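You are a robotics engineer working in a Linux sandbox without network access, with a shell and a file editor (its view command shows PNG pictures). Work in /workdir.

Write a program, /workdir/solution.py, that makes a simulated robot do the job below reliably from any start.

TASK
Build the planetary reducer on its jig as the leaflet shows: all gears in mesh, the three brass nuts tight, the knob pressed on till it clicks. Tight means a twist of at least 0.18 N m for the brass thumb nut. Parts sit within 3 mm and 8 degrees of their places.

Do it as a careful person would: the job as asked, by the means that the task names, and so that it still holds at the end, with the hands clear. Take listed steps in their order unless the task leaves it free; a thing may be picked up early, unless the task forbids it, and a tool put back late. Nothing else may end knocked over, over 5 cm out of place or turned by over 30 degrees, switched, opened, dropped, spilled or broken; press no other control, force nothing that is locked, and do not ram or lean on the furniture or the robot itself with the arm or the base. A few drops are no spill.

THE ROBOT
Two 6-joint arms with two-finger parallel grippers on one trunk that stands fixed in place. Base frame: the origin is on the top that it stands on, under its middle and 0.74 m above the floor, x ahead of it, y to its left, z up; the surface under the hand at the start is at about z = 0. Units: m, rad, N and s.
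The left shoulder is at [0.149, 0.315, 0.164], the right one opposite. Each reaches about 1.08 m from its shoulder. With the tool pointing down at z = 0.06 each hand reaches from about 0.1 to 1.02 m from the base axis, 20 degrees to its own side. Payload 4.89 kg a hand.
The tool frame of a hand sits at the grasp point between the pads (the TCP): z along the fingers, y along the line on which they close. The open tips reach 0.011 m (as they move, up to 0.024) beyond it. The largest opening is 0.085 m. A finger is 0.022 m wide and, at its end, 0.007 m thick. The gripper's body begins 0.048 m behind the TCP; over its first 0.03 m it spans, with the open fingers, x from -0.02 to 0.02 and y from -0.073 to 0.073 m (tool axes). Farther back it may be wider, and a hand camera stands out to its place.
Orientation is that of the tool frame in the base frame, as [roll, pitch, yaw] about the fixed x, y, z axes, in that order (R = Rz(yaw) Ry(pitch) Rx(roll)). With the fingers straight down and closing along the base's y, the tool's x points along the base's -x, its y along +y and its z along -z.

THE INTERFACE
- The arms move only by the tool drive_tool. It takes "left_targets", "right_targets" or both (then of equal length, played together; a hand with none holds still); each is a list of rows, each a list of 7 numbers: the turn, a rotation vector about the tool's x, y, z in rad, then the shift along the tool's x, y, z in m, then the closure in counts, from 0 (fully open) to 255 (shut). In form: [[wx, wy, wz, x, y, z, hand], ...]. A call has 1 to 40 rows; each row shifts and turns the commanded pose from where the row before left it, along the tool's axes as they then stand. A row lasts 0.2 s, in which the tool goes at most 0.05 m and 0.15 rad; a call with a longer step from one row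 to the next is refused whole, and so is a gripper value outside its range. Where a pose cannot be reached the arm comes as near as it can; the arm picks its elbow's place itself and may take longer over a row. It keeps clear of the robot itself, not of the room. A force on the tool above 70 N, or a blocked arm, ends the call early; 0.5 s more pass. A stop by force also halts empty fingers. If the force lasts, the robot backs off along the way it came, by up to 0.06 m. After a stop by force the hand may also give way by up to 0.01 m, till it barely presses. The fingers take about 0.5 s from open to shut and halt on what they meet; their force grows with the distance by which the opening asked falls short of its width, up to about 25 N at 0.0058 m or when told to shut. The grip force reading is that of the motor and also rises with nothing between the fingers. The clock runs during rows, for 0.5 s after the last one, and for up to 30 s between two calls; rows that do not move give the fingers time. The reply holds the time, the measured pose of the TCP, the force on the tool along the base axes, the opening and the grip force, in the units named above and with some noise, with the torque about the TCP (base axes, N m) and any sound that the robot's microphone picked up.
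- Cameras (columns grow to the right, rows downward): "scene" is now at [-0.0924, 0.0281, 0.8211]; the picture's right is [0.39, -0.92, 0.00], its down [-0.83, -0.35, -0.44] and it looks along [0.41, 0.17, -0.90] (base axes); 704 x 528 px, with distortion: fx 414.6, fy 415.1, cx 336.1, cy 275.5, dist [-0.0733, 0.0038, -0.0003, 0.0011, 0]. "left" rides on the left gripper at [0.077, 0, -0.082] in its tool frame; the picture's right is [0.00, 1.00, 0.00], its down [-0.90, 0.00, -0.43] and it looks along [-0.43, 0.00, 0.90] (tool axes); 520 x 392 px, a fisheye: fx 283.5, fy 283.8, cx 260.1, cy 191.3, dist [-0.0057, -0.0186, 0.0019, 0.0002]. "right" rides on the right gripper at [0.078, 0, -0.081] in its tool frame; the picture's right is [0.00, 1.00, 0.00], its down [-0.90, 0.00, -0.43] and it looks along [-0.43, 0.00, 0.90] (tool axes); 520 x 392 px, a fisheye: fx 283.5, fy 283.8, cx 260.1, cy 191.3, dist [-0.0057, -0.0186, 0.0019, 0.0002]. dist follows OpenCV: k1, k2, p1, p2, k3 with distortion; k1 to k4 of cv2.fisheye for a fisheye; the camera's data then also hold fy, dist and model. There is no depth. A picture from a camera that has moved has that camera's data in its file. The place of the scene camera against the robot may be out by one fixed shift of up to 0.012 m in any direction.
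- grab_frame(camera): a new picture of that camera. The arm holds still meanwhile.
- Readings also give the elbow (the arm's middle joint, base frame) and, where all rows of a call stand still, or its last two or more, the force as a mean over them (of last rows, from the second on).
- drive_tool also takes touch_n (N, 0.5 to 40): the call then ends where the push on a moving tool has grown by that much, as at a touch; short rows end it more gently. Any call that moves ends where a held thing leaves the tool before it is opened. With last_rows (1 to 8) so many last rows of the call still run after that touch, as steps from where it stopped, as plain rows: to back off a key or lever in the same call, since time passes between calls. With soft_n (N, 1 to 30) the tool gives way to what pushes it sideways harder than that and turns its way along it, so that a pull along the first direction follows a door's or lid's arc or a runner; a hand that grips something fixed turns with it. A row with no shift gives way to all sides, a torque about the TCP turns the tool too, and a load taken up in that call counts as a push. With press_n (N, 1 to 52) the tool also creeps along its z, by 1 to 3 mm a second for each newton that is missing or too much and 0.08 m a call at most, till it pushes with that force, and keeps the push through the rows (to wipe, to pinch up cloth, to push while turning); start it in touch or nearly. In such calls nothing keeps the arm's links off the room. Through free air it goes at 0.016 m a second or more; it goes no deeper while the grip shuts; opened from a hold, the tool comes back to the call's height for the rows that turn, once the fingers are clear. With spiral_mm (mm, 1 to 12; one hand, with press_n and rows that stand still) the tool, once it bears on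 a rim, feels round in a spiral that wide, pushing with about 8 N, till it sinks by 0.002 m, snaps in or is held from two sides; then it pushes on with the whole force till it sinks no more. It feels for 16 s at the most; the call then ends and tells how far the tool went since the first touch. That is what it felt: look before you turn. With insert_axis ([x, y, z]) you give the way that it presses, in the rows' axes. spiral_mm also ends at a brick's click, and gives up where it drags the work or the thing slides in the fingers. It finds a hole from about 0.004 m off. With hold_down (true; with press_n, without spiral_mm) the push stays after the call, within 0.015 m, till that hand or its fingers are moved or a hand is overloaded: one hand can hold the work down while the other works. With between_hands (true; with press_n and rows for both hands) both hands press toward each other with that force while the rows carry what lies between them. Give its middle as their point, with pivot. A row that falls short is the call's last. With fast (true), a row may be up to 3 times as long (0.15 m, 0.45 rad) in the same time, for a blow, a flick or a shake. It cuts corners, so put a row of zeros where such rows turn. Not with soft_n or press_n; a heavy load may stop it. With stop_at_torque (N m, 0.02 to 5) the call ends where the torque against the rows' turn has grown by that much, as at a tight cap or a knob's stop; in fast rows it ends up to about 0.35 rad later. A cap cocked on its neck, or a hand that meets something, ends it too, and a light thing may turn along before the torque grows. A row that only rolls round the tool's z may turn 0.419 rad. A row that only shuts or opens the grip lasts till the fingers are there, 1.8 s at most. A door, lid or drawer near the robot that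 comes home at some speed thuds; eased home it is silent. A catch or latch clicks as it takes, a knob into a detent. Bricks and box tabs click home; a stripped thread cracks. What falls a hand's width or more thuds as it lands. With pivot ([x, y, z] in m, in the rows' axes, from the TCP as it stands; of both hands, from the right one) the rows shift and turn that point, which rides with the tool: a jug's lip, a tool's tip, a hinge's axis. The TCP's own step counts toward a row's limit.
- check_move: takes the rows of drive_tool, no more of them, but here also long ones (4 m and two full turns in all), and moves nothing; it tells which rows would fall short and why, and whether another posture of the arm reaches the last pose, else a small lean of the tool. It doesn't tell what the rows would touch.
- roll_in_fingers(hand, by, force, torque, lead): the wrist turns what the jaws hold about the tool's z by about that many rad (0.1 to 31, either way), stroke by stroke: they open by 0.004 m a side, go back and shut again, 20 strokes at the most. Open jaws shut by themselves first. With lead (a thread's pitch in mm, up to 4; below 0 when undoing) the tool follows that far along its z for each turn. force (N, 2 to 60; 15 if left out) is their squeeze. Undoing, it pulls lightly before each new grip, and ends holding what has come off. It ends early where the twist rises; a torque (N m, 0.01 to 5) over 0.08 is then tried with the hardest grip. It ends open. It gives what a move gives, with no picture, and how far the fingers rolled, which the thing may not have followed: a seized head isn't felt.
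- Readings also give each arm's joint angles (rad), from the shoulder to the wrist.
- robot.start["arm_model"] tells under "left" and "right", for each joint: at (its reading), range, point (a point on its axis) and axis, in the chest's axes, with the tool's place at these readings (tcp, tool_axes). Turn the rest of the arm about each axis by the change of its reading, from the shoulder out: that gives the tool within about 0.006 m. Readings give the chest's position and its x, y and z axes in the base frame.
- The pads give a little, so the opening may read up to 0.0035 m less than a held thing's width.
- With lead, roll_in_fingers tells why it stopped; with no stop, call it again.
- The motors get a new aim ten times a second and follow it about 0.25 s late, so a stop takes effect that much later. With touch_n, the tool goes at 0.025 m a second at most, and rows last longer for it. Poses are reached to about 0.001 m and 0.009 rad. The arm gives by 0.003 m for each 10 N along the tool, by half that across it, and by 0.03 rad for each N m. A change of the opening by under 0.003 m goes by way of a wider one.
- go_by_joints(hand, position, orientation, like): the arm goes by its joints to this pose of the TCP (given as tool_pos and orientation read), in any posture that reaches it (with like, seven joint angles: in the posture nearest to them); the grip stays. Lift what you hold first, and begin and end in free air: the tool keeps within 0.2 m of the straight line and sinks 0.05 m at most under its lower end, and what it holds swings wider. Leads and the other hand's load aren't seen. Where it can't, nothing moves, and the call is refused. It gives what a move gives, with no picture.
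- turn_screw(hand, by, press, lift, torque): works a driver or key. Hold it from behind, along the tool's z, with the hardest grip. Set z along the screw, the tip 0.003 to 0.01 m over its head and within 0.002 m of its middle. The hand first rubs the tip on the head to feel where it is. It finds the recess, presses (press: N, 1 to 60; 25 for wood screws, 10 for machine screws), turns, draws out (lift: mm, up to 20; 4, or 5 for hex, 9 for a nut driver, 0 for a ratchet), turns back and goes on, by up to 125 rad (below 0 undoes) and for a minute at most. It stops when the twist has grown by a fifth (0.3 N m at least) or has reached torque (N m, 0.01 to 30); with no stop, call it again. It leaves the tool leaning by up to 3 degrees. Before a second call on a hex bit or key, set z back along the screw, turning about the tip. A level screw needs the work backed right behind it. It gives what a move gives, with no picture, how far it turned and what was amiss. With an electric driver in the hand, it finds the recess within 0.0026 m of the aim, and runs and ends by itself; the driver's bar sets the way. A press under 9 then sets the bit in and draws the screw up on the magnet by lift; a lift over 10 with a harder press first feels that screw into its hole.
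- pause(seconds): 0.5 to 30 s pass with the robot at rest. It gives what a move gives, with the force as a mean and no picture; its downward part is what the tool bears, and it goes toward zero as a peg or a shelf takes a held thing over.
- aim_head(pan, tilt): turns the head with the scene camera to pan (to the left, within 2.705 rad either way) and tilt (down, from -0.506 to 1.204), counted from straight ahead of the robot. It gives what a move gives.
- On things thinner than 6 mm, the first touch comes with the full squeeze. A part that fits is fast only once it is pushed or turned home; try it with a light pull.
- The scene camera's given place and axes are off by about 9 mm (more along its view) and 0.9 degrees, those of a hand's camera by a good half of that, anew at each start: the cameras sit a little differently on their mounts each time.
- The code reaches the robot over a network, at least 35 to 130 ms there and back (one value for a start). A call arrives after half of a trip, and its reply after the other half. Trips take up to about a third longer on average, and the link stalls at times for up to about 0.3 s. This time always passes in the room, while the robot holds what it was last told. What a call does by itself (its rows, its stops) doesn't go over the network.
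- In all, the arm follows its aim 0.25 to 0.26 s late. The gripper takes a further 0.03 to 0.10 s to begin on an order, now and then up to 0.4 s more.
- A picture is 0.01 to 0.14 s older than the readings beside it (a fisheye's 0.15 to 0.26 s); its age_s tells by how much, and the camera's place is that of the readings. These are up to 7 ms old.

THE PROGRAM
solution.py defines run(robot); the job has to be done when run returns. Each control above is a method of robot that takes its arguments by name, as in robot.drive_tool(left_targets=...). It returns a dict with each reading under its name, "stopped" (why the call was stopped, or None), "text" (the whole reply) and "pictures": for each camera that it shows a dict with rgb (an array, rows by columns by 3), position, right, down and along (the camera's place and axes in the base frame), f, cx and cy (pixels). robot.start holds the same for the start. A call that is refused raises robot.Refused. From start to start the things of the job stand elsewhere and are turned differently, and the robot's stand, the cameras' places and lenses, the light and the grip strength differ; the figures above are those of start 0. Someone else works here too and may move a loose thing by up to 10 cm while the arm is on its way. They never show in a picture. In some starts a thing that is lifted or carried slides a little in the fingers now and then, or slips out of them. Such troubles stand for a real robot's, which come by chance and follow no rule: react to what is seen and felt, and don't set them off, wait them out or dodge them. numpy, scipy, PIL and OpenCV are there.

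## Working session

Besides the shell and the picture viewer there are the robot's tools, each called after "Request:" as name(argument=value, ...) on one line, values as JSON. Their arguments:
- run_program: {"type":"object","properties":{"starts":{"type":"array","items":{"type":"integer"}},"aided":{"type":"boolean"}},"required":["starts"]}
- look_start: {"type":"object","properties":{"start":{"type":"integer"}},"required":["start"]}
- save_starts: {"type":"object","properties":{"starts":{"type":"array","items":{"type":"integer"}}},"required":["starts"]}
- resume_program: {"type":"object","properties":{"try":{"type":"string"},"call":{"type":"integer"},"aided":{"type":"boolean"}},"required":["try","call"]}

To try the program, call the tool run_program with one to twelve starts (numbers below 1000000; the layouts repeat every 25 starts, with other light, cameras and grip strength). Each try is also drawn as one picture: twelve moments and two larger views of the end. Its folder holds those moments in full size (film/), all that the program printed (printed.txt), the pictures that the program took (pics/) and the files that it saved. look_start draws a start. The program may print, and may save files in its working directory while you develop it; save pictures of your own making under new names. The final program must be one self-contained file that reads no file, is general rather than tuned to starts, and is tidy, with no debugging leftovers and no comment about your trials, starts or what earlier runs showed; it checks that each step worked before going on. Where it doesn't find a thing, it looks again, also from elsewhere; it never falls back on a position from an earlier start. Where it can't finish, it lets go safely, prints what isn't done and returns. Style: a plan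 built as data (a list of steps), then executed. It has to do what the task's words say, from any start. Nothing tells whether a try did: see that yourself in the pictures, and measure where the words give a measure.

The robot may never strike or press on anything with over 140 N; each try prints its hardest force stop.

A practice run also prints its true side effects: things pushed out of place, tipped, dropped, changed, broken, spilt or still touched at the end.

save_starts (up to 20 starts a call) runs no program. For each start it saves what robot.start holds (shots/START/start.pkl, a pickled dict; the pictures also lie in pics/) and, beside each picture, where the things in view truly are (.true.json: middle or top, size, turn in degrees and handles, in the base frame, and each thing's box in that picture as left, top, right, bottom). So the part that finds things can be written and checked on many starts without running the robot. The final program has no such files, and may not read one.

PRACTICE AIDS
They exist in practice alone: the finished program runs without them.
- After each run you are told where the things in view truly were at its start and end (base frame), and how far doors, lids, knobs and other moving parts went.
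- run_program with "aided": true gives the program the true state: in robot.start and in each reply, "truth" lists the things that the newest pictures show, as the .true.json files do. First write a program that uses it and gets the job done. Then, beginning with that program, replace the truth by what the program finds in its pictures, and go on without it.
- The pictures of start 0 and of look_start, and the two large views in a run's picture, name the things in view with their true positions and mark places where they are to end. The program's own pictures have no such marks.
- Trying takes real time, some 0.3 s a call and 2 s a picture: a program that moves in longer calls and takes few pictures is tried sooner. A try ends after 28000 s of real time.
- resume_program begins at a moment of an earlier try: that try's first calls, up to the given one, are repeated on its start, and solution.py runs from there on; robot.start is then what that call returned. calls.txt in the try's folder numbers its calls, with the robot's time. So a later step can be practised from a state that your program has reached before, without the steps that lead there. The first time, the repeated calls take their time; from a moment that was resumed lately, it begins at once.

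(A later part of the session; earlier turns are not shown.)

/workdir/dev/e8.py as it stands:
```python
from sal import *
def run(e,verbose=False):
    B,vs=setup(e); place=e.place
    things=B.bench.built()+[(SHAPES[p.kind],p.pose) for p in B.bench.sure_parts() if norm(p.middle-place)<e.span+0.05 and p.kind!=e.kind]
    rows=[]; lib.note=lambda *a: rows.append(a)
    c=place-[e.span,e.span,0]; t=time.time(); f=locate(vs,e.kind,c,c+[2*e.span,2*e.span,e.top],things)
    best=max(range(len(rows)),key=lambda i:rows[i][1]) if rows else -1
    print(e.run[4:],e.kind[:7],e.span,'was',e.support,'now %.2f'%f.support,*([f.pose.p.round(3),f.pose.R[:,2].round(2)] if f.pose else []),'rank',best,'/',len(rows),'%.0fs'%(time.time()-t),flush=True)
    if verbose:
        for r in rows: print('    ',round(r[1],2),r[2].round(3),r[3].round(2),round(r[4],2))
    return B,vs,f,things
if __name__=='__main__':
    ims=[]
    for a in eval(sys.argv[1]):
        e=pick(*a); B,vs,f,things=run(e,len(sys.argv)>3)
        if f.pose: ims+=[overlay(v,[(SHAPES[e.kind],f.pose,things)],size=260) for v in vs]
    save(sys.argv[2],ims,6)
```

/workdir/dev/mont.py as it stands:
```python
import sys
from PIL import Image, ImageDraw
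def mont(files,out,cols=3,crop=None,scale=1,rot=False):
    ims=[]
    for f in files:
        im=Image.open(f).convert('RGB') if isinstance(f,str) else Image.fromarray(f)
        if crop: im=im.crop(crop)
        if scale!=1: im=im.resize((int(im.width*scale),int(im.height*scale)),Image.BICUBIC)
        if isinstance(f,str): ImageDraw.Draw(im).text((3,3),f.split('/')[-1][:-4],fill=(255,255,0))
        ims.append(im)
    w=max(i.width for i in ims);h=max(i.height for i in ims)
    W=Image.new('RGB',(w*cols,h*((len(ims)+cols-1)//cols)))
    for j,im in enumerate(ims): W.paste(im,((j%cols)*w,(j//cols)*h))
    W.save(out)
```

```bash
cd /workdir; cat dev/src/8_build.py
```

```text
# ---------------------------------------------------------------- building

@dataclass
class Step:
    """One part of the leaflet: where it goes and how.

    on names what places it round the jig's axis; number counts the stud or pin.
    seat is the height of its underside when home, entry that at which it first meets the stack.
    The fingers push it to within short of home; finish names what is done then.
    """
    kind: str
    on: str
    seat: float
    entry: float
    number: int = 0
    push: float = 3.0
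    finish: str = "release"
    short: float = 0.0012


PLAN = [
    Step("housing", "studs", 0.014, STUD_TOP),
    Step("bearing", "axis", 0.018, 0.0245, push=8),
    Step("output carrier", "axis", 0.0098, 0.0315, push=8),
    Step("ring", "studs", 0.031, STUD_TOP),
    *[Step("planet", "pin", 0.0372, 0.050, number, 6, "push_home", 0.0075) for number in range(3)],
    Step("middle carrier", "planets", 0.0372, 0.0492, push=6),
    Step("ring", "studs", 0.050, STUD_TOP),
    *[Step("planet", "pin", 0.0562, 0.069, number, 6, "push_home", 0.0075) for number in range(3)],
    Step("sun", "planets", 0.0562, 0.0682, push=6),
    Step("cover", "studs", 0.069, 0.0895, push=2),
    *[Step("nut", "stud", 0.077, STUD_TOP, number, 4, "screw_down", 0.0088) for number in range(3)],
    Step("knob", "axis", 0.0792, 0.0895, push=6, finish="click_on", short=0.006),
]
NUT_TORQUE, NUT_PITCH = 0.27, 1.0  # N m, half as much again as counts as tight; mm
SEATED = 0.0018
ON_STACK = np.array([0.001, 0.001, 0.0002, 0.004, 0.004, 0.1])
CENTRED = ("housing", "bearing", "output carrier", "middle carrier", "sun")


def offsets(twists):
    """Small (x, y, twist) offsets from a seat, in notches and degrees, the nearest first."""
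    trials = [(x, y, twist) for x in range(-2, 3) for y in range(-2, 3) for twist in twists]
    return sorted(trials, key=lambda trial: np.hypot(np.hypot(*trial[:2]), trial[2] / 12))[1:]


NUDGES, TWISTS = offsets([0])[:12], offsets([0, 4, -4, 8, -8, 12, -12, 16])[:32]


class Builder(Handler):
    """Carries out the steps."""

    def carrier_turn(self):
        """How far the topmost carrier's pins are turned from the studs."""
        pose = [pose for kind, pose in self.bench.stack if "carrier" in kind][-1]
        return wrap(pose.yaw - self.bench.jig.yaw, TAU / 3)

    def seats(self, step):
        """All poses in which the part is home."""
        middle, yaw = self.bench.jig.p, self.bench.jig.yaw
        if step.on == "stud":
            middle = middle + STUD_RADIUS * heading(yaw + THIRDS[step.number])
        elif step.on != "studs":
            middle = np.mean([pose.p for kind, pose in self.bench.stack if kind in CENTRED][-3:], axis=0)
        if step.on == "pin":
            middle = middle + PIN_RADIUS * heading(yaw + THIRDS[step.number] + self.carrier_turn())
            yaw += TOOTH / 2 - 2 * self.carrier_turn()
        elif step.on == "planets":
            planets = [pose for _, pose in self.bench.stack[-3:]]
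            middle = np.mean([middle] + [planet.p for planet in planets], axis=0)
            teeth = [2 * np.arctan2(*(planet.p - middle)[1::-1]) - planet.yaw + TOOTH / 2 - yaw for planet in planets]
            yaw += np.angle(np.exp(1j * np.array(teeth) * TAU / TOOTH).sum()) * TOOTH / TAU
        period = SHAPES[step.kind].period or TAU / 12
        return [Pose.level(*middle[:2], step.seat, yaw + turn) for turn in np.arange(0, TAU - 0.01, period)]

    def fetch(self, step):
        """Takes a part for this step into the right hand, by a hold that suits its seat."""
        for _ in range(5):
            part, best_merit, best = self.find(step.kind), 0.0, None
            for hold in self.holds(self.right, part, GRIPS[step.kind]) if part.pose.tilt < 0.1 else []:
                if hold.merit > best_merit + 0.0005:
                    merit = min(hold.merit, self.best_seat(self.right, step.kind, hold.pose.inverse(), self.seats(step))[0])
                    if merit > best_merit:
                        best_merit, best = merit, hold
            note("hold merit", best_merit)  # DEV
            if best:
                if self.pick(self.right, part, best):
                    return
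                self.set_down(self.right)
            else:
                self.relay(part)
        raise Trouble(f"no hold on the {step.kind} suits its seat")

    def present(self, step):
        """Brings the part over its seat and measures it there; returns the seat."""
        arm = self.right
        _, seat = self.best_seat(arm, step.kind, self.held, self.seats(step))
        if not seat:
            raise Trouble(f"the hand has no room at the seat of the {step.kind}")
        over = seat.at_height(max(STUD_TOP, self.bench.stack_top) + 0.02)
        arm.go(over @ self.held.inverse(), [seat @ self.held.inverse()], self.bench.jig)
        if not self.measure(arm):
            raise Trouble(f"the {step.kind} has slid in the fingers")
        return seat

    def height(self):
        """Of the held part's underside."""
        return (self.right.at @ self.held).p[2]

    def sink(self, force, floor):
        """Lets the part sink under a light push till it stops or its underside is down to the floor."""
        self.right.press(force, floor + self.right.at.p[2] - self.height())
        note("pressed", self.height() * 1000, self.right.force)  # DEV

    def feel_for(self, seat, trials, force):
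        """Tries small (x, y, twist) offsets from the seat under a light push; returns the one that lets the part on."""
        arm, top = self.right, self.height()
        for x, y, twist in trials:
            trial = seat.shifted([x * NOTCH, y * NOTCH, 0]).spun(np.radians(twist))
            goal = trial.at_height(self.height()) @ self.held.inverse()
            goal.p[:] = arm.aim.p + np.round((goal.p - arm.aim.p) / NOTCH) * NOTCH * [1, 1, 0]
            arm.play(line(arm.aim, goal, turn=0.06) + [goal] * 2, press_n=force)
            note("felt", x, y, twist, self.height() * 1000, arm.force, arm.torque)  # DEV
            if self.height() < top - 0.001:
                return trial
        return None

    def insert(self, step, seat):
        """Lowers the part till it is as far in as the fingers can take it; returns its seat as felt, or None."""
        arm = self.right
        arm.settle(seat.at_height(step.entry + 0.002) @ self.held.inverse(), self.held.p)
        note("aimed", ((arm.at @ self.held).p - seat.p) * 1000, np.degrees(wrap((arm.at @ self.held).yaw - seat.yaw)))  # DEV
        for _ in range(4):
            self.sink(min(step.push, 3), step.seat - 0.003)
            if self.height() > step.seat + step.short and step.push > 3:
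                self.sink(step.push, step.seat - 0.003)
            self.check_grip(arm)
            if self.height() > step.seat + step.short:
                self.measure(arm)
            if self.height() < step.seat - 0.002:
                return None
            if self.height() < step.seat + step.short:
                note("in", ((arm.at @ self.held).p - seat.p) * 1000, np.degrees(wrap((arm.at @ self.held).yaw - seat.yaw)))  # DEV
                return seat
            seat = self.feel_for(seat, TWISTS if step.on in ("pin", "planets") else NUDGES, min(step.push, 4))
            if not seat:
                break
        return None

    def put_in(self, step):
        """Fetches a part and puts it in, measuring it anew if it does not go; returns its seat."""
        if step.on == "planets":
            self.review_planets(step)
        self.fetch(step)
        self.right.clicked = False
        for _ in range(2):
            seat = self.insert(step, self.present(step))
            if seat:
                return seat
            self.draw_out(self.right)
        raise Trouble(f"the {step.kind} does not go in")

    def look_at_seat(self, step, yaw=None):
        target = self.seats(step)[0].at_height(step.entry).p
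        return self.look_at(target, SHAPES[step.kind].radius, 0.17, [self.right], yaw, self.bench.jig)[1]

    def review_planets(self, step):
        """Looks how the three planets stand now, for putting one in may have turned the others."""
        stack, view = self.bench.stack, self.look_at_seat(step)
        for index in (-3, -2, -1):
            kind, pose = stack[index]
            screens = [thing for thing in self.bench.built() if thing[1] is not pose]
            found = refit(view, kind, spins(SHAPES[kind], pose), 0.003, ON_STACK, screens)
            note("planet", found.support, (found.pose.p - pose.p) * 1000, np.degrees(wrap(found.pose.yaw - pose.yaw, TOOTH)))  # DEV
            if found.support > RECOGNISED:
                stack[index] = kind, Pose.level(*found.pose.p[:2], pose.p[2], found.pose.yaw)
        note("sun seat", (self.seats(step)[0].p - self.bench.jig.p) * 1000, np.degrees([self.seats(step)[0].yaw - self.bench.jig.yaw, wrap(4 * self.carrier_turn(), TOOTH)]))  # DEV

    def fallen_in(self, step):
        """The seat of a part that has dropped into its place, or toward it; None if it is not there."""
        shape, seat, view = SHAPES[step.kind], self.seats(step)[0], self.look_at_seat(step)
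        fits = [self.fit_on_stack(view, step.kind, seat.at_height(z)) for z in np.arange(step.seat, step.entry + 0.003, 0.003)]
        note("fallen in", np.array([f.support for f in fits]))  # DEV
        found = likeliest(fits)
        if found.support < RECOGNISED:
            return None
        hold = Pose((shape.height + tip_reach(0)) * UP + self.probe(step), pointing_down(TAU / 6 + TAU / 4))
        _, seat = self.best_seat(self.right, step.kind, hold.inverse(), self.seats(step))
        if not seat:
            return None
        self.right.set_opening(0)
        self.right.go(seat.at_height(max(STUD_TOP, found.pose.p[2]) + 0.01) @ hold, ignore=self.bench.jig)
        return seat if self.feel_top(step, seat, 3, found.pose.p[2] - step.seat) > -0.003 else None

    def probe(self, step):
        """Where on the part, in its frame, the fingertips press: between two ears, or in the middle."""
        return 0.039 * heading(TAU / 6) * (step.on == "studs")

    def feel_top(self, step, seat, force, above):
        """Presses the shut fingertips on a part that stands about so far above its seat; returns how far it does."""
        arm, probe = self.right, self.probe(step)
        home = step.seat + SHAPES[step.kind].top_near(probe) + tip_reach(0)
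        place = seat.apply(probe) + (step.on == "pin") * (self.bench.jig.p - seat.p) / 8
        if arm.opening:
            arm.rise(home + above + 0.005 - arm.at.p[2])
            arm.set_opening(0)
        arm.settle(Pose(place, arm.aim.R).at_height(home + above + 0.002), within=0.001)
        arm.press(force, home - 0.004)
        above = arm.at.p[2] - home
        note("top", above * 1000, arm.force)  # DEV
        arm.rise(0.002 + GIVE * force)
        return above

    def release(self, step, seat):
        if self.holder:
            self.let_go(self.right)
        else:
            self.push_home(step, seat)

    def loosen_hold(self, step):
        """Lets go of the part, if it is held; returns how far above its seat it may stand."""
        if not self.holder:
            return step.short
        above = self.height() - step.seat
        self.let_go(self.right)
        return above

    def push_home(self, step, seat):
        """Lets the part slide on and presses it with the fingertips, as they cannot follow a planet into its ring."""
        above = self.loosen_hold(step)
        for force in (5, 10, 20):
            above = self.feel_top(step, seat, force, above)
            if above < 0.001:
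                break
        if abs(above) > SEATED:
            raise Trouble(f"the {step.kind} stands {1000 * above:.1f} mm from its seat")

    def roll(self, by, **options):
        """Turns the nut between the fingers; tells whether the twist rose to the torque asked for."""
        arm = self.right
        arm.read(arm.robot.roll_in_fingers(hand=arm.name, by=by, lead=float(np.sign(by)) * NUT_PITCH, **options))
        arm.aim, arm.opening = arm.at, arm.width
        note("rolled", arm.at.p[2] * 1000)  # DEV
        return "rose to the torque" in arm.said

    def screw_down(self, step, seat):
        """Runs the nut down till it takes the torque, and feels whether it is then on the cover."""
        arm, grip = self.right, GRIPS[step.kind]
        home = Pose(seat.p + (grip.tip + tip_reach(grip.width)) * UP, arm.aim.R)
        above, tight = step.short, False
        for _ in range(4):
            if not self.holder:
                above = self.feel_top(step, seat, 3, above)
                if tight and abs(above) < SEATED:
                    return
                if above < -SEATED:
                    break
                arm.set_opening(grip.clear)
                arm.settle(Pose(home.p + above * UP, arm.aim.R))
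            arm.cargo, self.held, self.holder = arm.cargo[:0], None, None
            if tight:
                self.roll(-3.0)
            for _ in range(5):
                tight = self.roll(31.0, torque=NUT_TORQUE)
                if tight or arm.at.p[2] < home.p[2] - 0.002:
                    break
            above = step.short
        raise Trouble("the nut does not screw down tight")

    def click_on(self, step, seat):
        """Presses ever harder till the click is heard, and feels whether the knob is then all the way down."""
        arm = self.right
        if self.holder:
            self.sink(10, step.seat - 0.003)
        above = self.loosen_hold(step)
        for force in (5, 20, 40):
            above = self.feel_top(step, seat, force, above)
            if arm.clicked and abs(above) < SEATED:
                return
        raise Trouble("the knob does not click home")

    def fit_on_stack(self, view, kind, pose):
        try:
            return fit([view], SHAPES[kind], pose, ON_STACK, self.bench.built())
        except Trouble:
            return Fit(pose, 0.0)

    def check(self, step, seat):
        """Looks at the part just put in and adds it to the stack."""
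        arm = self.right
        arm.rise(max(0.135, step.seat + 0.075) - arm.at.p[2])
        arm.set_opening(GRIPS[step.kind].clear)
        result = self.fit_on_stack(arm.look(), step.kind, seat)
        if result.support < RECOGNISED:
            note("weak check", result.support)  # DEV
            result = likeliest([result, self.fit_on_stack(self.look_at_seat(step, arm.aim.yaw), step.kind, seat)])
        if result.support < RECOGNISED - 0.1:
            raise Trouble(f"the {step.kind} is not seen in its place")
        note("check", result.support, (result.pose.p - seat.p) * 1000, np.degrees([result.pose.tilt, wrap(result.pose.yaw - seat.yaw)]))  # DEV
        pose = Pose.level(*result.pose.p[:2], step.seat, result.pose.yaw)
        if step.kind == "planet":
            index = max(index for index, (kind, _) in enumerate(self.bench.stack) if "carrier" in kind)
            turn = -wrap(pose.yaw - self.bench.jig.yaw - TOOTH / 2 + 2 * self.carrier_turn(), TOOTH) / 2
            self.bench.stack[index] = self.bench.stack[index][0], self.bench.stack[index][1].spun(turn)
            note("carrier turn", np.degrees(self.carrier_turn()))  # DEV
        self.bench.stack.append((step.kind, pose))

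    def take_up(self, step, may_press):
        """After a trouble: returns the seat if the part is out of the hand and in its place; else clears it away."""
        self.empty_hands()
        if self.astray is None:
            return None
        seat = may_press and self.bench.jig_gap(self.astray) < 0.03 and self.fallen_in(step)
        if not seat:
            self.retrieve(step.kind)
        return seat

    def carry_out(self, step):
        """Does one step, and after a trouble takes it up again from what is then seen."""
        presses = 0
        for attempt in range(12):
            try:
                seat = attempt and self.take_up(step, may_press=presses < 2)
                presses = presses + 1 if seat else 0
                seat = seat or self.put_in(step)
                self.astray = seat.p
                getattr(self, step.finish)(step, seat)
                self.check(step, seat)
                self.astray = None
                return
            except Missing:
                raise
            except Trouble as trouble:
                print(f"{step.kind}: {trouble}")
                note("TROUBLE", trouble)  # DEV
        raise Trouble(f"the {step.kind} could not be put in")

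    def stand_clear(self):
        """Sets down what is held and takes the hands away from the work."""
        try:
            self.empty_hands()
        except Trouble:
            if self.holder:
                self.holder.move(self.holder.aim.at_height(0), step=0.004, touch_n=3, **STEADY)
                self.let_go(self.holder)
        for arm in (self.right, self.left):
            try:
                arm.park()
            except Blocked:
                arm.rise(0.05)


def run(robot):
    robot = begin(robot)  # DEV
    builder, to_do = Builder(robot), list(PLAN)
    if STATE: builder, k = restore(); to_do = PLAN[k:]; builder.survey = lambda: None  # DEV
    try:
        builder.survey()
        builder.__dict__.pop("survey", None)  # DEV
        while to_do:
            checkpoint((builder, len(PLAN) - len(to_do)), len(PLAN) - len(to_do)); note("STEP", len(PLAN) - len(to_do), to_do[0].kind)  # DEV
            builder.carry_out(to_do[0])
            to_do.pop(0)
        print("The reducer is built.")
        dev_end(builder)  # DEV
    except (Trouble, robot.Refused) as trouble:
        note("GAVE UP", trouble)  # DEV
        print(f"Stopped: {trouble}.  Not done: {', '.join(step.kind for step in to_do)}.")
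    try:
        builder.stand_clear()
    except Trouble as trouble:
        print(f"The hands could not be taken clear: {trouble}.")
```

```bash
cd /workdir; cat dev/kin.py; cat dev/lg; cat dev/lib.py | head -120; cat dev/t_run.py dev/t_sab.py 2>/dev/null; nproc
```

```text
"""kinematic dry runs of fetch + present on real bench maps"""
from lib import *
import lib, collections
LOG=[]; VERB=os.environ.get('V'); import traceback
lib.note=lambda *a: LOG.append(a)
def mock(B):
    for arm in (B.left,B.right):
        def play(poses,arm=arm,**o):
            q=arm.chain.inverse(poses,margin=0)
            if q is None: raise Blocked('IK')
            if len(poses)>3: B.rowsum+=len(poses); g=arm.gaps(q)[:,0]; B.minown=min(B.minown,g.min()); (g.min()<0 and VERB) and print('    neg',arm.name,B.bench.sought,[f.name for f in traceback.extract_stack()[-6:-1]],g.round(3)[[0,g.argmin(),-1]],g.argmin(),len(g),poses[g.argmin()].p.round(3))
            arm.at=arm.aim=poses[-1]; arm.q=q[-1:]; arm.width=arm.opening or (B._grip.width-0.0005); return False
        arm.play=play; arm.look=lambda:1; arm.ask_guard=lambda p:1
        arm.settle=lambda goal,*a,arm=arm,**k: not arm.play([goal])
    def examine(part,view): part.known=True; part.kind=B.bench.sought; return True
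    B.examine=examine; B.measure=lambda a:True; B.rowsum=0; B.minown=1
    pick=B.pick
    def pk(arm,part,hold): B._grip=hold.grip; return pick(arm,part,hold)
    B.pick=pk; B.bench.take_in=lambda v:1; B.sweep=lambda a:[]
    def so(*a): raise Trouble('search_out')
    B.search_out=so
def fill(B,k):
    B.bench.stack=[]
    for s in PLAN[:k]: B.bench.stack.append((s.kind,B.seats(s)[0]))
def do(B,step):
    tr=[]
    for attempt in range(6):
        try:
            if attempt: B.empty_hands()
            B.fetch(step); seat=B.present(step); a=B.right; a.play([seat@B.held.inverse()]); B.let_go(a); a.play([a.aim.at_height(0.15)]); B.bench.stack.append((step.kind,seat)); return True,tr
        except Trouble as e:
            tr.append(str(e))
            if len(tr)>1 and tr[-1]==tr[-2]: break
    return False,tr
STATES=[f'027_start{k}/state_0.b64' for k in range(13) if k!=1]+['023_start1/state_0.b64']
def relays(): return [(l[1][0],round(l[3])) for l in LOG if l[0]=='relay']
if __name__=='__main__':
  if sys.argv[1]=='real':
    for s in eval('STATES'+sys.argv[2]):
        B=loadstate(s)[0]; mock(B); t=time.time(); LOG.clear(); bad=[]
        for i,step in enumerate(PLAN):
            ok,tr=do(B,step)
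            if tr: bad.append((i,ok,tr[-1]))
            if not ok:
                if B.holder: B.let_go(B.holder)
                B.bench.stack.append((step.kind,B.seats(step)[0]))
        print(s[4:-12],'rows',B.rowsum,'own %.3f'%B.minown,'wind',sum(l[0]=='winding' for l in LOG),relays(),bad,'%.0fs'%(time.time()-t),flush=True)
  else:
    rng=np.random.default_rng(int(sys.argv[2])); n=0; t0=time.time(); fails=0
    while n<int(sys.argv[3]):
        s=STATES[rng.integers(13)]; B=loadstate(s)[0]; k=rng.choice([0,1,2,3,4,4,4,7,12,13,14,14,17]); step=PLAN[k]; r=min(SHAPES[step.kind].radius,0.05)
        for _ in range(50):
            nm=rng.choice(list('LLLMMR')); c,rr={'L':(B.left.chain.base,0.076),'R':(B.right.chain.base,0.076),'M':(np.zeros(3),0.05)}[nm]
            cl=rng.uniform(*eval(sys.argv[4])); az=rng.uniform(-1.6,1.6); p=c+(rr+r+cl)*heading(az)
            if p[0]>0.06 and p[1]>-0.3 and B.bench.jig_gap(p)>r+0.03 and all(norm(q.pose.p-p)>r+SHAPES[q.kind].radius+0.025 or q.kind==step.kind for q in B.bench.sure_parts()): break
        else: continue
        B.bench.parts=[q for q in B.bench.sure_parts() if q.kind!=step.kind and step.kind not in q.may_be]; part=Part(step.kind,Pose.level(*p[:2],0,rng.uniform(0,TAU)),known=True); B.bench.confirm(part)
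        mock(B); fill(B,k); LOG.clear(); t=time.time(); ok,tr=do(B,step); n+=1; fails+=not ok
        if tr or time.time()-t>25: print('OK ' if ok else 'BAD',s[9:-12],step.kind[:6],nm,'c%.0f az%.0f'%(cl*1000,np.degrees(az)),p[:2].round(3),relays(),tr[-1:],'%.0fs'%(time.time()-t),flush=True)
    print(n,'fails',fails,'%.0fs'%(time.time()-t0))
#!/bin/bash
# lg [run-prefix] [from-pattern] [maxlines]: compact log
d=$(ls -d /workdir/runs/${1:-0}* | tail -1); sed -n "/${2:-.}/,\$p" $d/log.txt | grep -v ' pic ' | sed 's/  */ /g; s/{right: /{/; s/o\[-\?1[78][0-9.]* /o[/; s/soft_n: 20/S/; s/touch_n: /t/; s/press_n: /P/' | head -${3:-60} | cut -c1-${4:-230}
import glob,json,os,pickle,sys,time
from PIL import Image
from mont import mont
for _f in sorted(glob.glob('/workdir/dev/src/*.py')): exec(compile(open(_f).read(),_f,'exec'))
_C=np.array([[0,1,0],[-0.9036,0,-0.4284],[-0.4284,0,0.9036]])
def loadpic(path):
    p=json.load(open(path.replace('.png','.json'))); p['rgb']=np.array(Image.open(path).convert('RGB')); return p
def mkview(path,mount=np.zeros(6),width=OPEN):
    p=loadpic(path); A=np.array([p['right'],p['down'],p['along']]); R=Rotation.from_matrix(A.T@_C).as_matrix()
    tool=Pose(np.array(p['position'])-R@CAMERA_IN_TOOL,R); b=hand_balls(width); b[:,:3]=tool.apply(b[:,:3])
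    v=View(p,mount,tool,b); v.path=path; return v
def overlay(v,items,k=4,half=None,g=0.6,size=380,centre=None):
    pts=[];cols=[]
    for it in items:
        try: t=v.trace(it[0],it[1],1.5,*it[2:])
        except Trouble: continue
        pts.append(t.pixels-t.offset[:,None]*t.normals); cols+=[((0,255,255) if o else (255,0,255)) if w>0.5 and abs(d)<0.9 else (255,0,0) for w,d,o in zip(t.weight,t.offset,t.outline)]
    if not pts: return cv2.resize(v.picture['rgb'],(size,size))
    pts=np.vstack(pts); c=(pts.min(0)+pts.max(0))/2; half=half or (pts.max(0)-pts.min(0)).max()/2+10; k=size/2/half
    M=np.array([[k,0,size/2-k*c[0]],[0,k,size/2-k*c[1]]])
    im=cv2.warpAffine((255*(v.rgb/255)**g).astype(np.uint8),M,(size,size),flags=cv2.INTER_CUBIC)
    for p,col in zip(pts,cols): cv2.circle(im,tuple(np.round((p*k+M[:,2])*16).astype(int)),12,col,-1,cv2.LINE_AA,4)
    return im
def contours(views,shape,pose):
    """per (z, radius band) estimate of dr, dz"""
    rows=[]
    for v in views:
        t=v.trace(shape,pose,3)
        e=np.array([np.argmin(norm(shape.rims[:,:3]-q)) for q in t.points]); on=norm(shape.rims[e,:3]-t.points)<1e-9
        out=np.cross(np.c_[shape.rims[e,3:5],np.zeros(len(e))],UP)
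        P=pose.apply(t.points); b=v.project(P)
        jr=((v.project(P+out@pose.R.T*1e-3)-b)*t.normals).sum(1); jz=((v.project(P+pose.R[:,2]*1e-3)-b)*t.normals).sum(1)
        rows.append(np.c_[t.points[:,2],norm(t.points[:,:2]),jr,jz,t.offset,t.weight,t.outline][on])
    return np.vstack(rows)
def report(rows,bands):
    for z in np.unique(rows[:,0]):
        for a,b in zip(bands[:-1],bands[1:]):
            m=rows[(rows[:,0]==z)&(rows[:,1]>=a/1000)&(rows[:,1]<b/1000)&(rows[:,5]>0.5)]
            if len(m)>15:
                s=least_squares(lambda x:np.r_[m[:,2:4]@x-m[:,4],0.3*x],[0,0],loss='cauchy',f_scale=0.3)
                print(f'   z={z*1000:.1f} r {a}-{b}: n={len(m)} grow {s.x[0]:+.2f} dz {s.x[1]:+.2f} res {np.median(np.abs(s.fun)):.2f}')
from scipy.spatial import cKDTree
def tune(make,x0,sets,freedom=None,rounds=4,prior=2.0):
    """sets: list of [views,pose,mount or None]; x in mm"""
    freedom=ON_BENCH if freedom is None else freedom
    x=np.array(x0,float)
    for r in range(rounds):
        S=make(*x/1000); data=[]
        for s in sets:
            s[1]=fit(s[0],S,s[1],freedom,mount=s[2]).pose
            for v in s[0]: data.append((v,s[1],v.trace(S,s[1],3 if r<2 else 1.5),s))
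        def res(S2):
            out=[]
            for v,pose,t,_ in data:
                pts,px,nm,o=v.edges(S2,pose)
                base=t.pixels-t.offset[:,None]*t.normals
                d,i=cKDTree(np.c_[px,nm*3]).query(np.c_[base,t.normals*3])
                out.append(np.where(d<2,((px[i]-base)*nm[i]).sum(1)*np.sign((nm[i]*t.normals).sum(1)),0))
            return np.concatenate(out)
        Jm=np.array([(res(make(*(x+0.2*e)/1000))-res(make(*(x-0.2*e)/1000)))/0.4 for e in np.eye(len(x))]).T
        cols=[]
        for s in sets:
            for k in np.flatnonzero(np.r_[freedom,np.ones(6)*(s[2] is not None)]):
                c=[]
                for v,pose,t,s2 in data:
                    if s2 is not s: c.append(np.zeros(len(t.points))); continue
                    e=np.zeros(12); e[k]=1e-4; b=v.project(pose.apply(t.points))
                    if s[2] is not None: v.set_mount(s[2]+e[6:])
                    c.append(((v.project(Pose(pose.p+e[:3],turned(e[3:6])@pose.R).apply(t.points))-b)*t.normals).sum(1)*10)
                    if s[2] is not None: v.set_mount(s[2])
                cols.append(np.concatenate(c))
        A=np.c_[Jm,np.array(cols).T]; y=np.concatenate([t.offset for _,_,t,_ in data]); w=np.sqrt(np.concatenate([t.weight*np.where(t.outline,1,.4) for _,_,t,_ in data]))
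        s=least_squares(lambda u:np.r_[w*(A@u-y),u/prior],np.zeros(A.shape[1]),loss='cauchy',f_scale=0.4 if r>1 else 1)
        x+=s.x[:len(x)]; print(np.round(x,2),'med',np.median(np.abs(s.fun)).round(3))
    return make(*x/1000)

def loadviews(path,mounts=None):
    out=[]
    for tag,hand,pic,p,R,balls in pickle.load(open(path,'rb')):
        v=View(pic,(mounts or {}).get(hand,np.zeros(6)),Pose(p,R),balls); v.tag,v.hand=tag,hand; out.append(v)
    return out
def save(name,ims,cols):
    ims=list(ims); h=max(i.shape[0] for i in ims); w=max(i.shape[1] for i in ims); rows=-(-len(ims)//cols)
    out=np.zeros((rows*h,cols*w,3),np.uint8)
    for k,i in enumerate(ims):
        if i.ndim==2: i=np.dstack([i]*3)
        out[k//cols*h:k//cols*h+i.shape[0],k%cols*w:k%cols*w+i.shape[1]]=i
    Image.fromarray(out).save(f'/workdir/v/{name}.png')
def gam(a,g=0.6): return (255*(np.clip(a,0,255)/255)**g).astype(np.uint8)
def crop(v,P,half=0.06,size=300,g=0.55):
    c=v.project(np.array([P]))[0]; h=half/norm(np.array(P)-v.camera.p)*v.picture['f']; k=size/2/h
    return cv2.warpAffine(gam(v.rgb,g),np.array([[k,0,size/2-k*c[0]],[0,k,size/2-k*c[1]]]),(size,size),flags=cv2.INTER_CUBIC)
NAMES={'bearing housing':'housing','ball bearing':'bearing','output carrier':'output carrier','middle carrier':'middle carrier','sun gear':'sun','reducer cover':'cover','ring gear':'ring','planet gear':'planet','input knob':'knob','brass thumb nut':'nut'}
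def truth(k):
    T={}
    for f in glob.glob(f'/workdir/shots/{k}/pics/*.true.json'):
        for t in json.load(open(f))['things']:
            c=np.array(t.get('centre') or t.get('top')); T[(t['name'],tuple(np.round(c,3)))]=t
    return T
def drawmap(bench,k=1):
    im=np.where(bench.unknown[...,None],np.where(bench.tall[...,None]<0,[120,40,40],[60,60,60]),[200,220,200]).astype(np.uint8); im=np.ascontiguousarray(im[::-1,::-1]); H,W=im.shape[:2]
    if bench.jig is not None: im[(bench.jig_gap(GRID)<0)[::-1,::-1]]=(0,0,120)
    for p in bench.parts:
        r,c=((p.middle[:2]-CORNER)/CELL); c,r=int(W-1-c),int(H-1-r); col=(0,120,0) if p.merit>SURE else (255,0,255)
        cv2.circle(im,(c,r),int(p.face[2]/CELL),col,1); 
        if p.merit>SURE: cv2.putText(im,p.kind[:3],(c-10,r+4),0,0.4,(200,0,0),1)
    return im[60:,60:]
def closeups(path='/workdir/runs/010_start7/close.pkl'):
    G={}
    for kind,p,hand,m,pic,tp,tR,balls in pickle.load(open(path,'rb')):
        v=View(pic,m,Pose(tp,tR),balls); v.hand=hand; v.mount=m; G.setdefault((kind,*np.round(p[:2],3).tolist()),[]).append(v)
    return G
def loadstate(path):
    import io,zlib,base64
    class U(pickle.Unpickler):
        def persistent_load(s,k): return None if k in('None','ROBOT') else SHAPES[k[6:]] if k.startswith('shape:') else globals()[k]
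    n,obj=U(io.BytesIO(zlib.decompress(base64.b64decode(open('/workdir/runs/'+path).read().split('\n')[1])))).load()
    b=obj[0].bench; b.tall=b.signed_distance(b.tall_mask); b.update(); return obj
def note(*a): pass
def pics(run,hand='right'): return sorted(glob.glob(f'/workdir/runs/{run}/pics/*_{hand}.png'))


LIMIT = 8500
_present, _rng, _done = Builder.present, None, set()
def present(self, step):
    global _rng, _which
    k = [i for i, s in enumerate(PLAN) if s is step][0]
    if _rng is None: _rng = np.random.default_rng(int(self.bench.jig.p[0] * 1e6) + int(time.time())); _which = WHICH(_rng); note('WHICH', _which)
    if k not in _done and k in _which:
        _done.add(k); arm = self.right; small = SHAPES[step.kind].radius < 0.02
        for _ in range(20):
            r = _rng.uniform(0.0, 0.10); a = _rng.uniform(0, TAU); lean = _rng.uniform(-1, 1) * (0.9 if small else 0.35)
            _, seat = self.best_seat(arm, step.kind, self.held, self.seats(step))
            over = seat.at_height(0.108 + 0.04 * abs(lean)); over.p[:2] = self.bench.jig.p[:2] + r * heading(a)[:2]
            goal = over @ self.held.inverse(); goal = Pose(goal.p, goal.R @ turned([0, lean, 0]))
            if arm.room_for([goal], least=0.012):
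                arm.go(goal); note('SABOTAGE', k, step.kind, r * 1000, np.degrees(lean), (arm.at @ self.held).p)
                arm.set_opening(self.grip.clear + 0.01); arm.rest(2); arm.width = 0.0
                raise Slipped('test drop')
    _done.add(k)
    return _present(self, step)
Builder.present = present
WHICH = lambda r: [int(r.choice([7, 8, 10, 11, 12, 12, 13])), int(r.choice([15, 16])), 17]
2
```

```bash
cd /workdir; cat dev/sal.py; cat dev/e10.py; cat dev/harness.py; cat dev/build.sh; ls runs/029_start37 | head -30
```

```text
from lib import *
import lib
def events(run):
    L=open(f'/workdir/runs/{run}/log.txt').read().split('\n'); B,V=runviews(run); pics=[]; out=[]; step=0
    for l in L:
        if '# STEP' in l: step=int(l.split()[2])
        m=re.match(r'(\d+) pic',l)
        if m: pics.append(int(m.group(1)))
        m=re.match(r'\s+# located ([a-z ]+) \[(.*?)\] (\S+) (\S+) (\S+)(?: \[(.*?)\] \[(.*?)\])?',l)
        if m:
            e=lambda:0; e.run,e.step,e.kind,e.place,e.span,e.top,e.support=run,step,m[1],np.array(eval(m[2])),float(m[3]),float(m[4]),float(m[5]); e.calls=pics[-3:]; e.V=V
            e.p,e.axis=(np.array(m[i].split(),float) if m[i] else None for i in (6,7)); out.append(e)
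    return out
def setup(e):
    B=loadstate(f'{e.run}/state_{e.step}.b64')[0]; return B,[e.V[n] for n in e.calls]
def pick(k,i,run='028'): return events(f'{run}_start{k}')[i]
if __name__=='__main__':
    ims=[]
    for k in (2,11,9,10,12,6):
        E=events(f'028_start{k}'); print(k,[(i,e.step,e.kind[:4],e.span,e.support) for i,e in enumerate(E)][:22])
    for k,i in eval(sys.argv[1]):
        e=pick(k,i); B,vs=setup(e); ims+=[crop(v,e.place+[0,0,0.035],0.09,260) for v in vs]
    save('a',ims,6)
from e8 import *
import e2, lib
cases=eval(sys.argv[1])
for a in cases:
    e=pick(*a[:2])
    if len(a)>2: e.place=np.array([*a[2],0]); e.span=a[3]; e.top=0.06
    B,vs,f,things=run(e)
    if not f.pose: continue
    lib.note=lambda *a: print('   ',*a)
    A,_=at_call(e.run,e.calls[-1]); B.left,B.right=A.left,A.right; B.left.bench=B.right.bench=B.bench; B.tumbled=set()
    e2.fake(B.left); e2.fake(B.right)
    part=Part(e.kind,f.pose,1.0,True); B.bench.confirm(part)
    def pk(arm,part,hold):
        g=part.pose@hold.pose; arm.width=hold.grip.clear; print('    world lean',round(np.degrees(np.pi-g.tilt)),'corner',hold.grip.corner); arm.go(backed(g,HOVER),[g],part); arm.play([g.at_height(0.17)])
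        B.kind,B.grip,B.held,B.holder=part.kind,hold.grip,hold.pose.inverse(),arm; arm.cargo=filled(SHAPES[part.kind],B.held); B.bench.take_away(part)
        print('    laid',round(laid_down(B.kind,B.held,B.grip.width).tilt,2))
    B.pick=pk; B.measure=lambda a:1
    for x in (B.left,B.right): x.settle=lambda *x,**k:False; x.set_opening=lambda w:1
    t=time.time()
    try: B.relay(part)
    except Trouble as x: print('    TROUBLE',x)
    print('    %.0fs'%(time.time()-t),flush=True)


# ======== DEV HARNESS
import pickle, io, zlib, base64, time, traceback
STATE, T0, LIMIT = None, time.time(), 7500
class Logged:
    def __init__(s, robot, n0=0):
        s._r, s.start, s.Refused, s.n, s.log, s.t = robot, robot.start, robot.Refused, n0, open('log.txt', 'w'), 0
    def __getattr__(s, name):
        f = getattr(s._r, name)
        def call(**kw):
            if time.time() - T0 > LIMIT: raise SystemExit('dev time limit')
            r = f(**kw); s.n += 1; s.t = r.get('time', s.t)
            o = {k: (len(v) if 'targets' in k else v) for k, v in kw.items()}
            h = 'left' if 'left_targets' in kw or kw.get('hand') == 'left' or kw.get('camera') == 'left' else 'right'
            if name == 'grab_frame':
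                s.log.write(f'{s.n} pic {h}\n'); return r
            extra = [l for l in r['text'].split('\n') if not l.startswith(('left_', 'right_', 'time', 'chest', 'head')) and 'joints allow' not in l]
            extra = [l.split('; the commanded')[0].replace('the force on the tool changed by as much as was asked', 'touch').replace(' (right hand)', '') for l in extra]
            s.log.write(f"{s.n} t{r.get('time')} {name if name != 'drive_tool' else ''} {o} p{np.round(np.array(r[h+'_tool_pos'])*1000,1).tolist()} o{np.round(np.degrees(r[h+'_orientation']),1).tolist()} F{r.get(h+'_mean force', r[h+'_wrist_force'])} T{r[h+'_wrist_torque']} w{r[h+'_grip_width']} {' / '.join(extra)}\n".replace('_targets', '').replace("'", '').replace(', ', ' ')); s.log.flush()
            return r
        return call
def note(*a):
    ROBOT.log.write('   # ' + ' '.join(np.array2string(np.asarray(x, float), precision=4 if np.abs(x).max() < 0.9 and np.size(x) > 1 else 2, suppress_small=True) if isinstance(x, (float, np.floating, np.ndarray)) else str(x) for x in a) + '\n'); ROBOT.log.flush()
def checkpoint(obj, tag):
    class P(pickle.Pickler):
        def persistent_id(s, o):
            if o is ROBOT: return 'ROBOT'
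            if isinstance(o, type) and globals().get(o.__name__) is o and o.__module__ == Pose.__module__: return o.__name__
            if isinstance(o, Shape): return 'shape:' + next(k for k in SHAPES if SHAPES[k] is o)
            if isinstance(o, View) or (isinstance(o, np.ndarray) and o.size > 100000 and o.dtype != bool): return 'None'
    obj[0].bench.tall_mask = obj[0].bench.tall < 0
    b = io.BytesIO(); P(b).dump((ROBOT.n, obj))
    open(f'state_{tag}.b64', 'w').write(str(ROBOT.n) + '\n' + base64.b64encode(zlib.compress(b.getvalue())).decode())
    note('checkpoint', tag, 'real', int(time.time() - T0), 'cpu', int(time.process_time()))
def restore():
    class U(pickle.Unpickler):
        def persistent_load(s, k): return None if k == 'None' else SHAPES[k[6:]] if k.startswith('shape:') else globals()[k]
    ROBOT.n, obj = U(io.BytesIO(zlib.decompress(base64.b64decode(STATE)))).load()
    b = obj[0].bench; b.tall = b.signed_distance(b.tall_mask); b.update()
    for a in (obj[0].left, obj[0].right): a.clicked = False
    return obj
def begin(robot):
    global ROBOT
    ROBOT = Logged(robot)
    return ROBOT
def dev_end(B): pass
#!/bin/bash
# build.sh [tail.py [state file]]
cd /workdir/dev
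if [ -z "$1" ]; then cat src/*.py | grep -v '# DEV$' > ../solution.py; else
cat src/*.py harness.py "$1" > ../solution.py
if [ -n "$2" ]; then echo "STATE = '$(tail -1 ../runs/$2)'" >> ../solution.py; echo "resume at call $(head -1 ../runs/$2)"; fi; fi
python3 -m py_compile ../solution.py && wc -l ../solution.py; rm -rf ../__pycache__
calls.txt
film
film.png
log.txt
pics
printed.txt
solution.py
state_0.b64
state_1.b64
state_10.b64
state_11.b64
state_2.b64
state_3.b64
state_4.b64
state_5.b64
state_6.b64
state_7.b64
state_8.b64
state_9.b64
```

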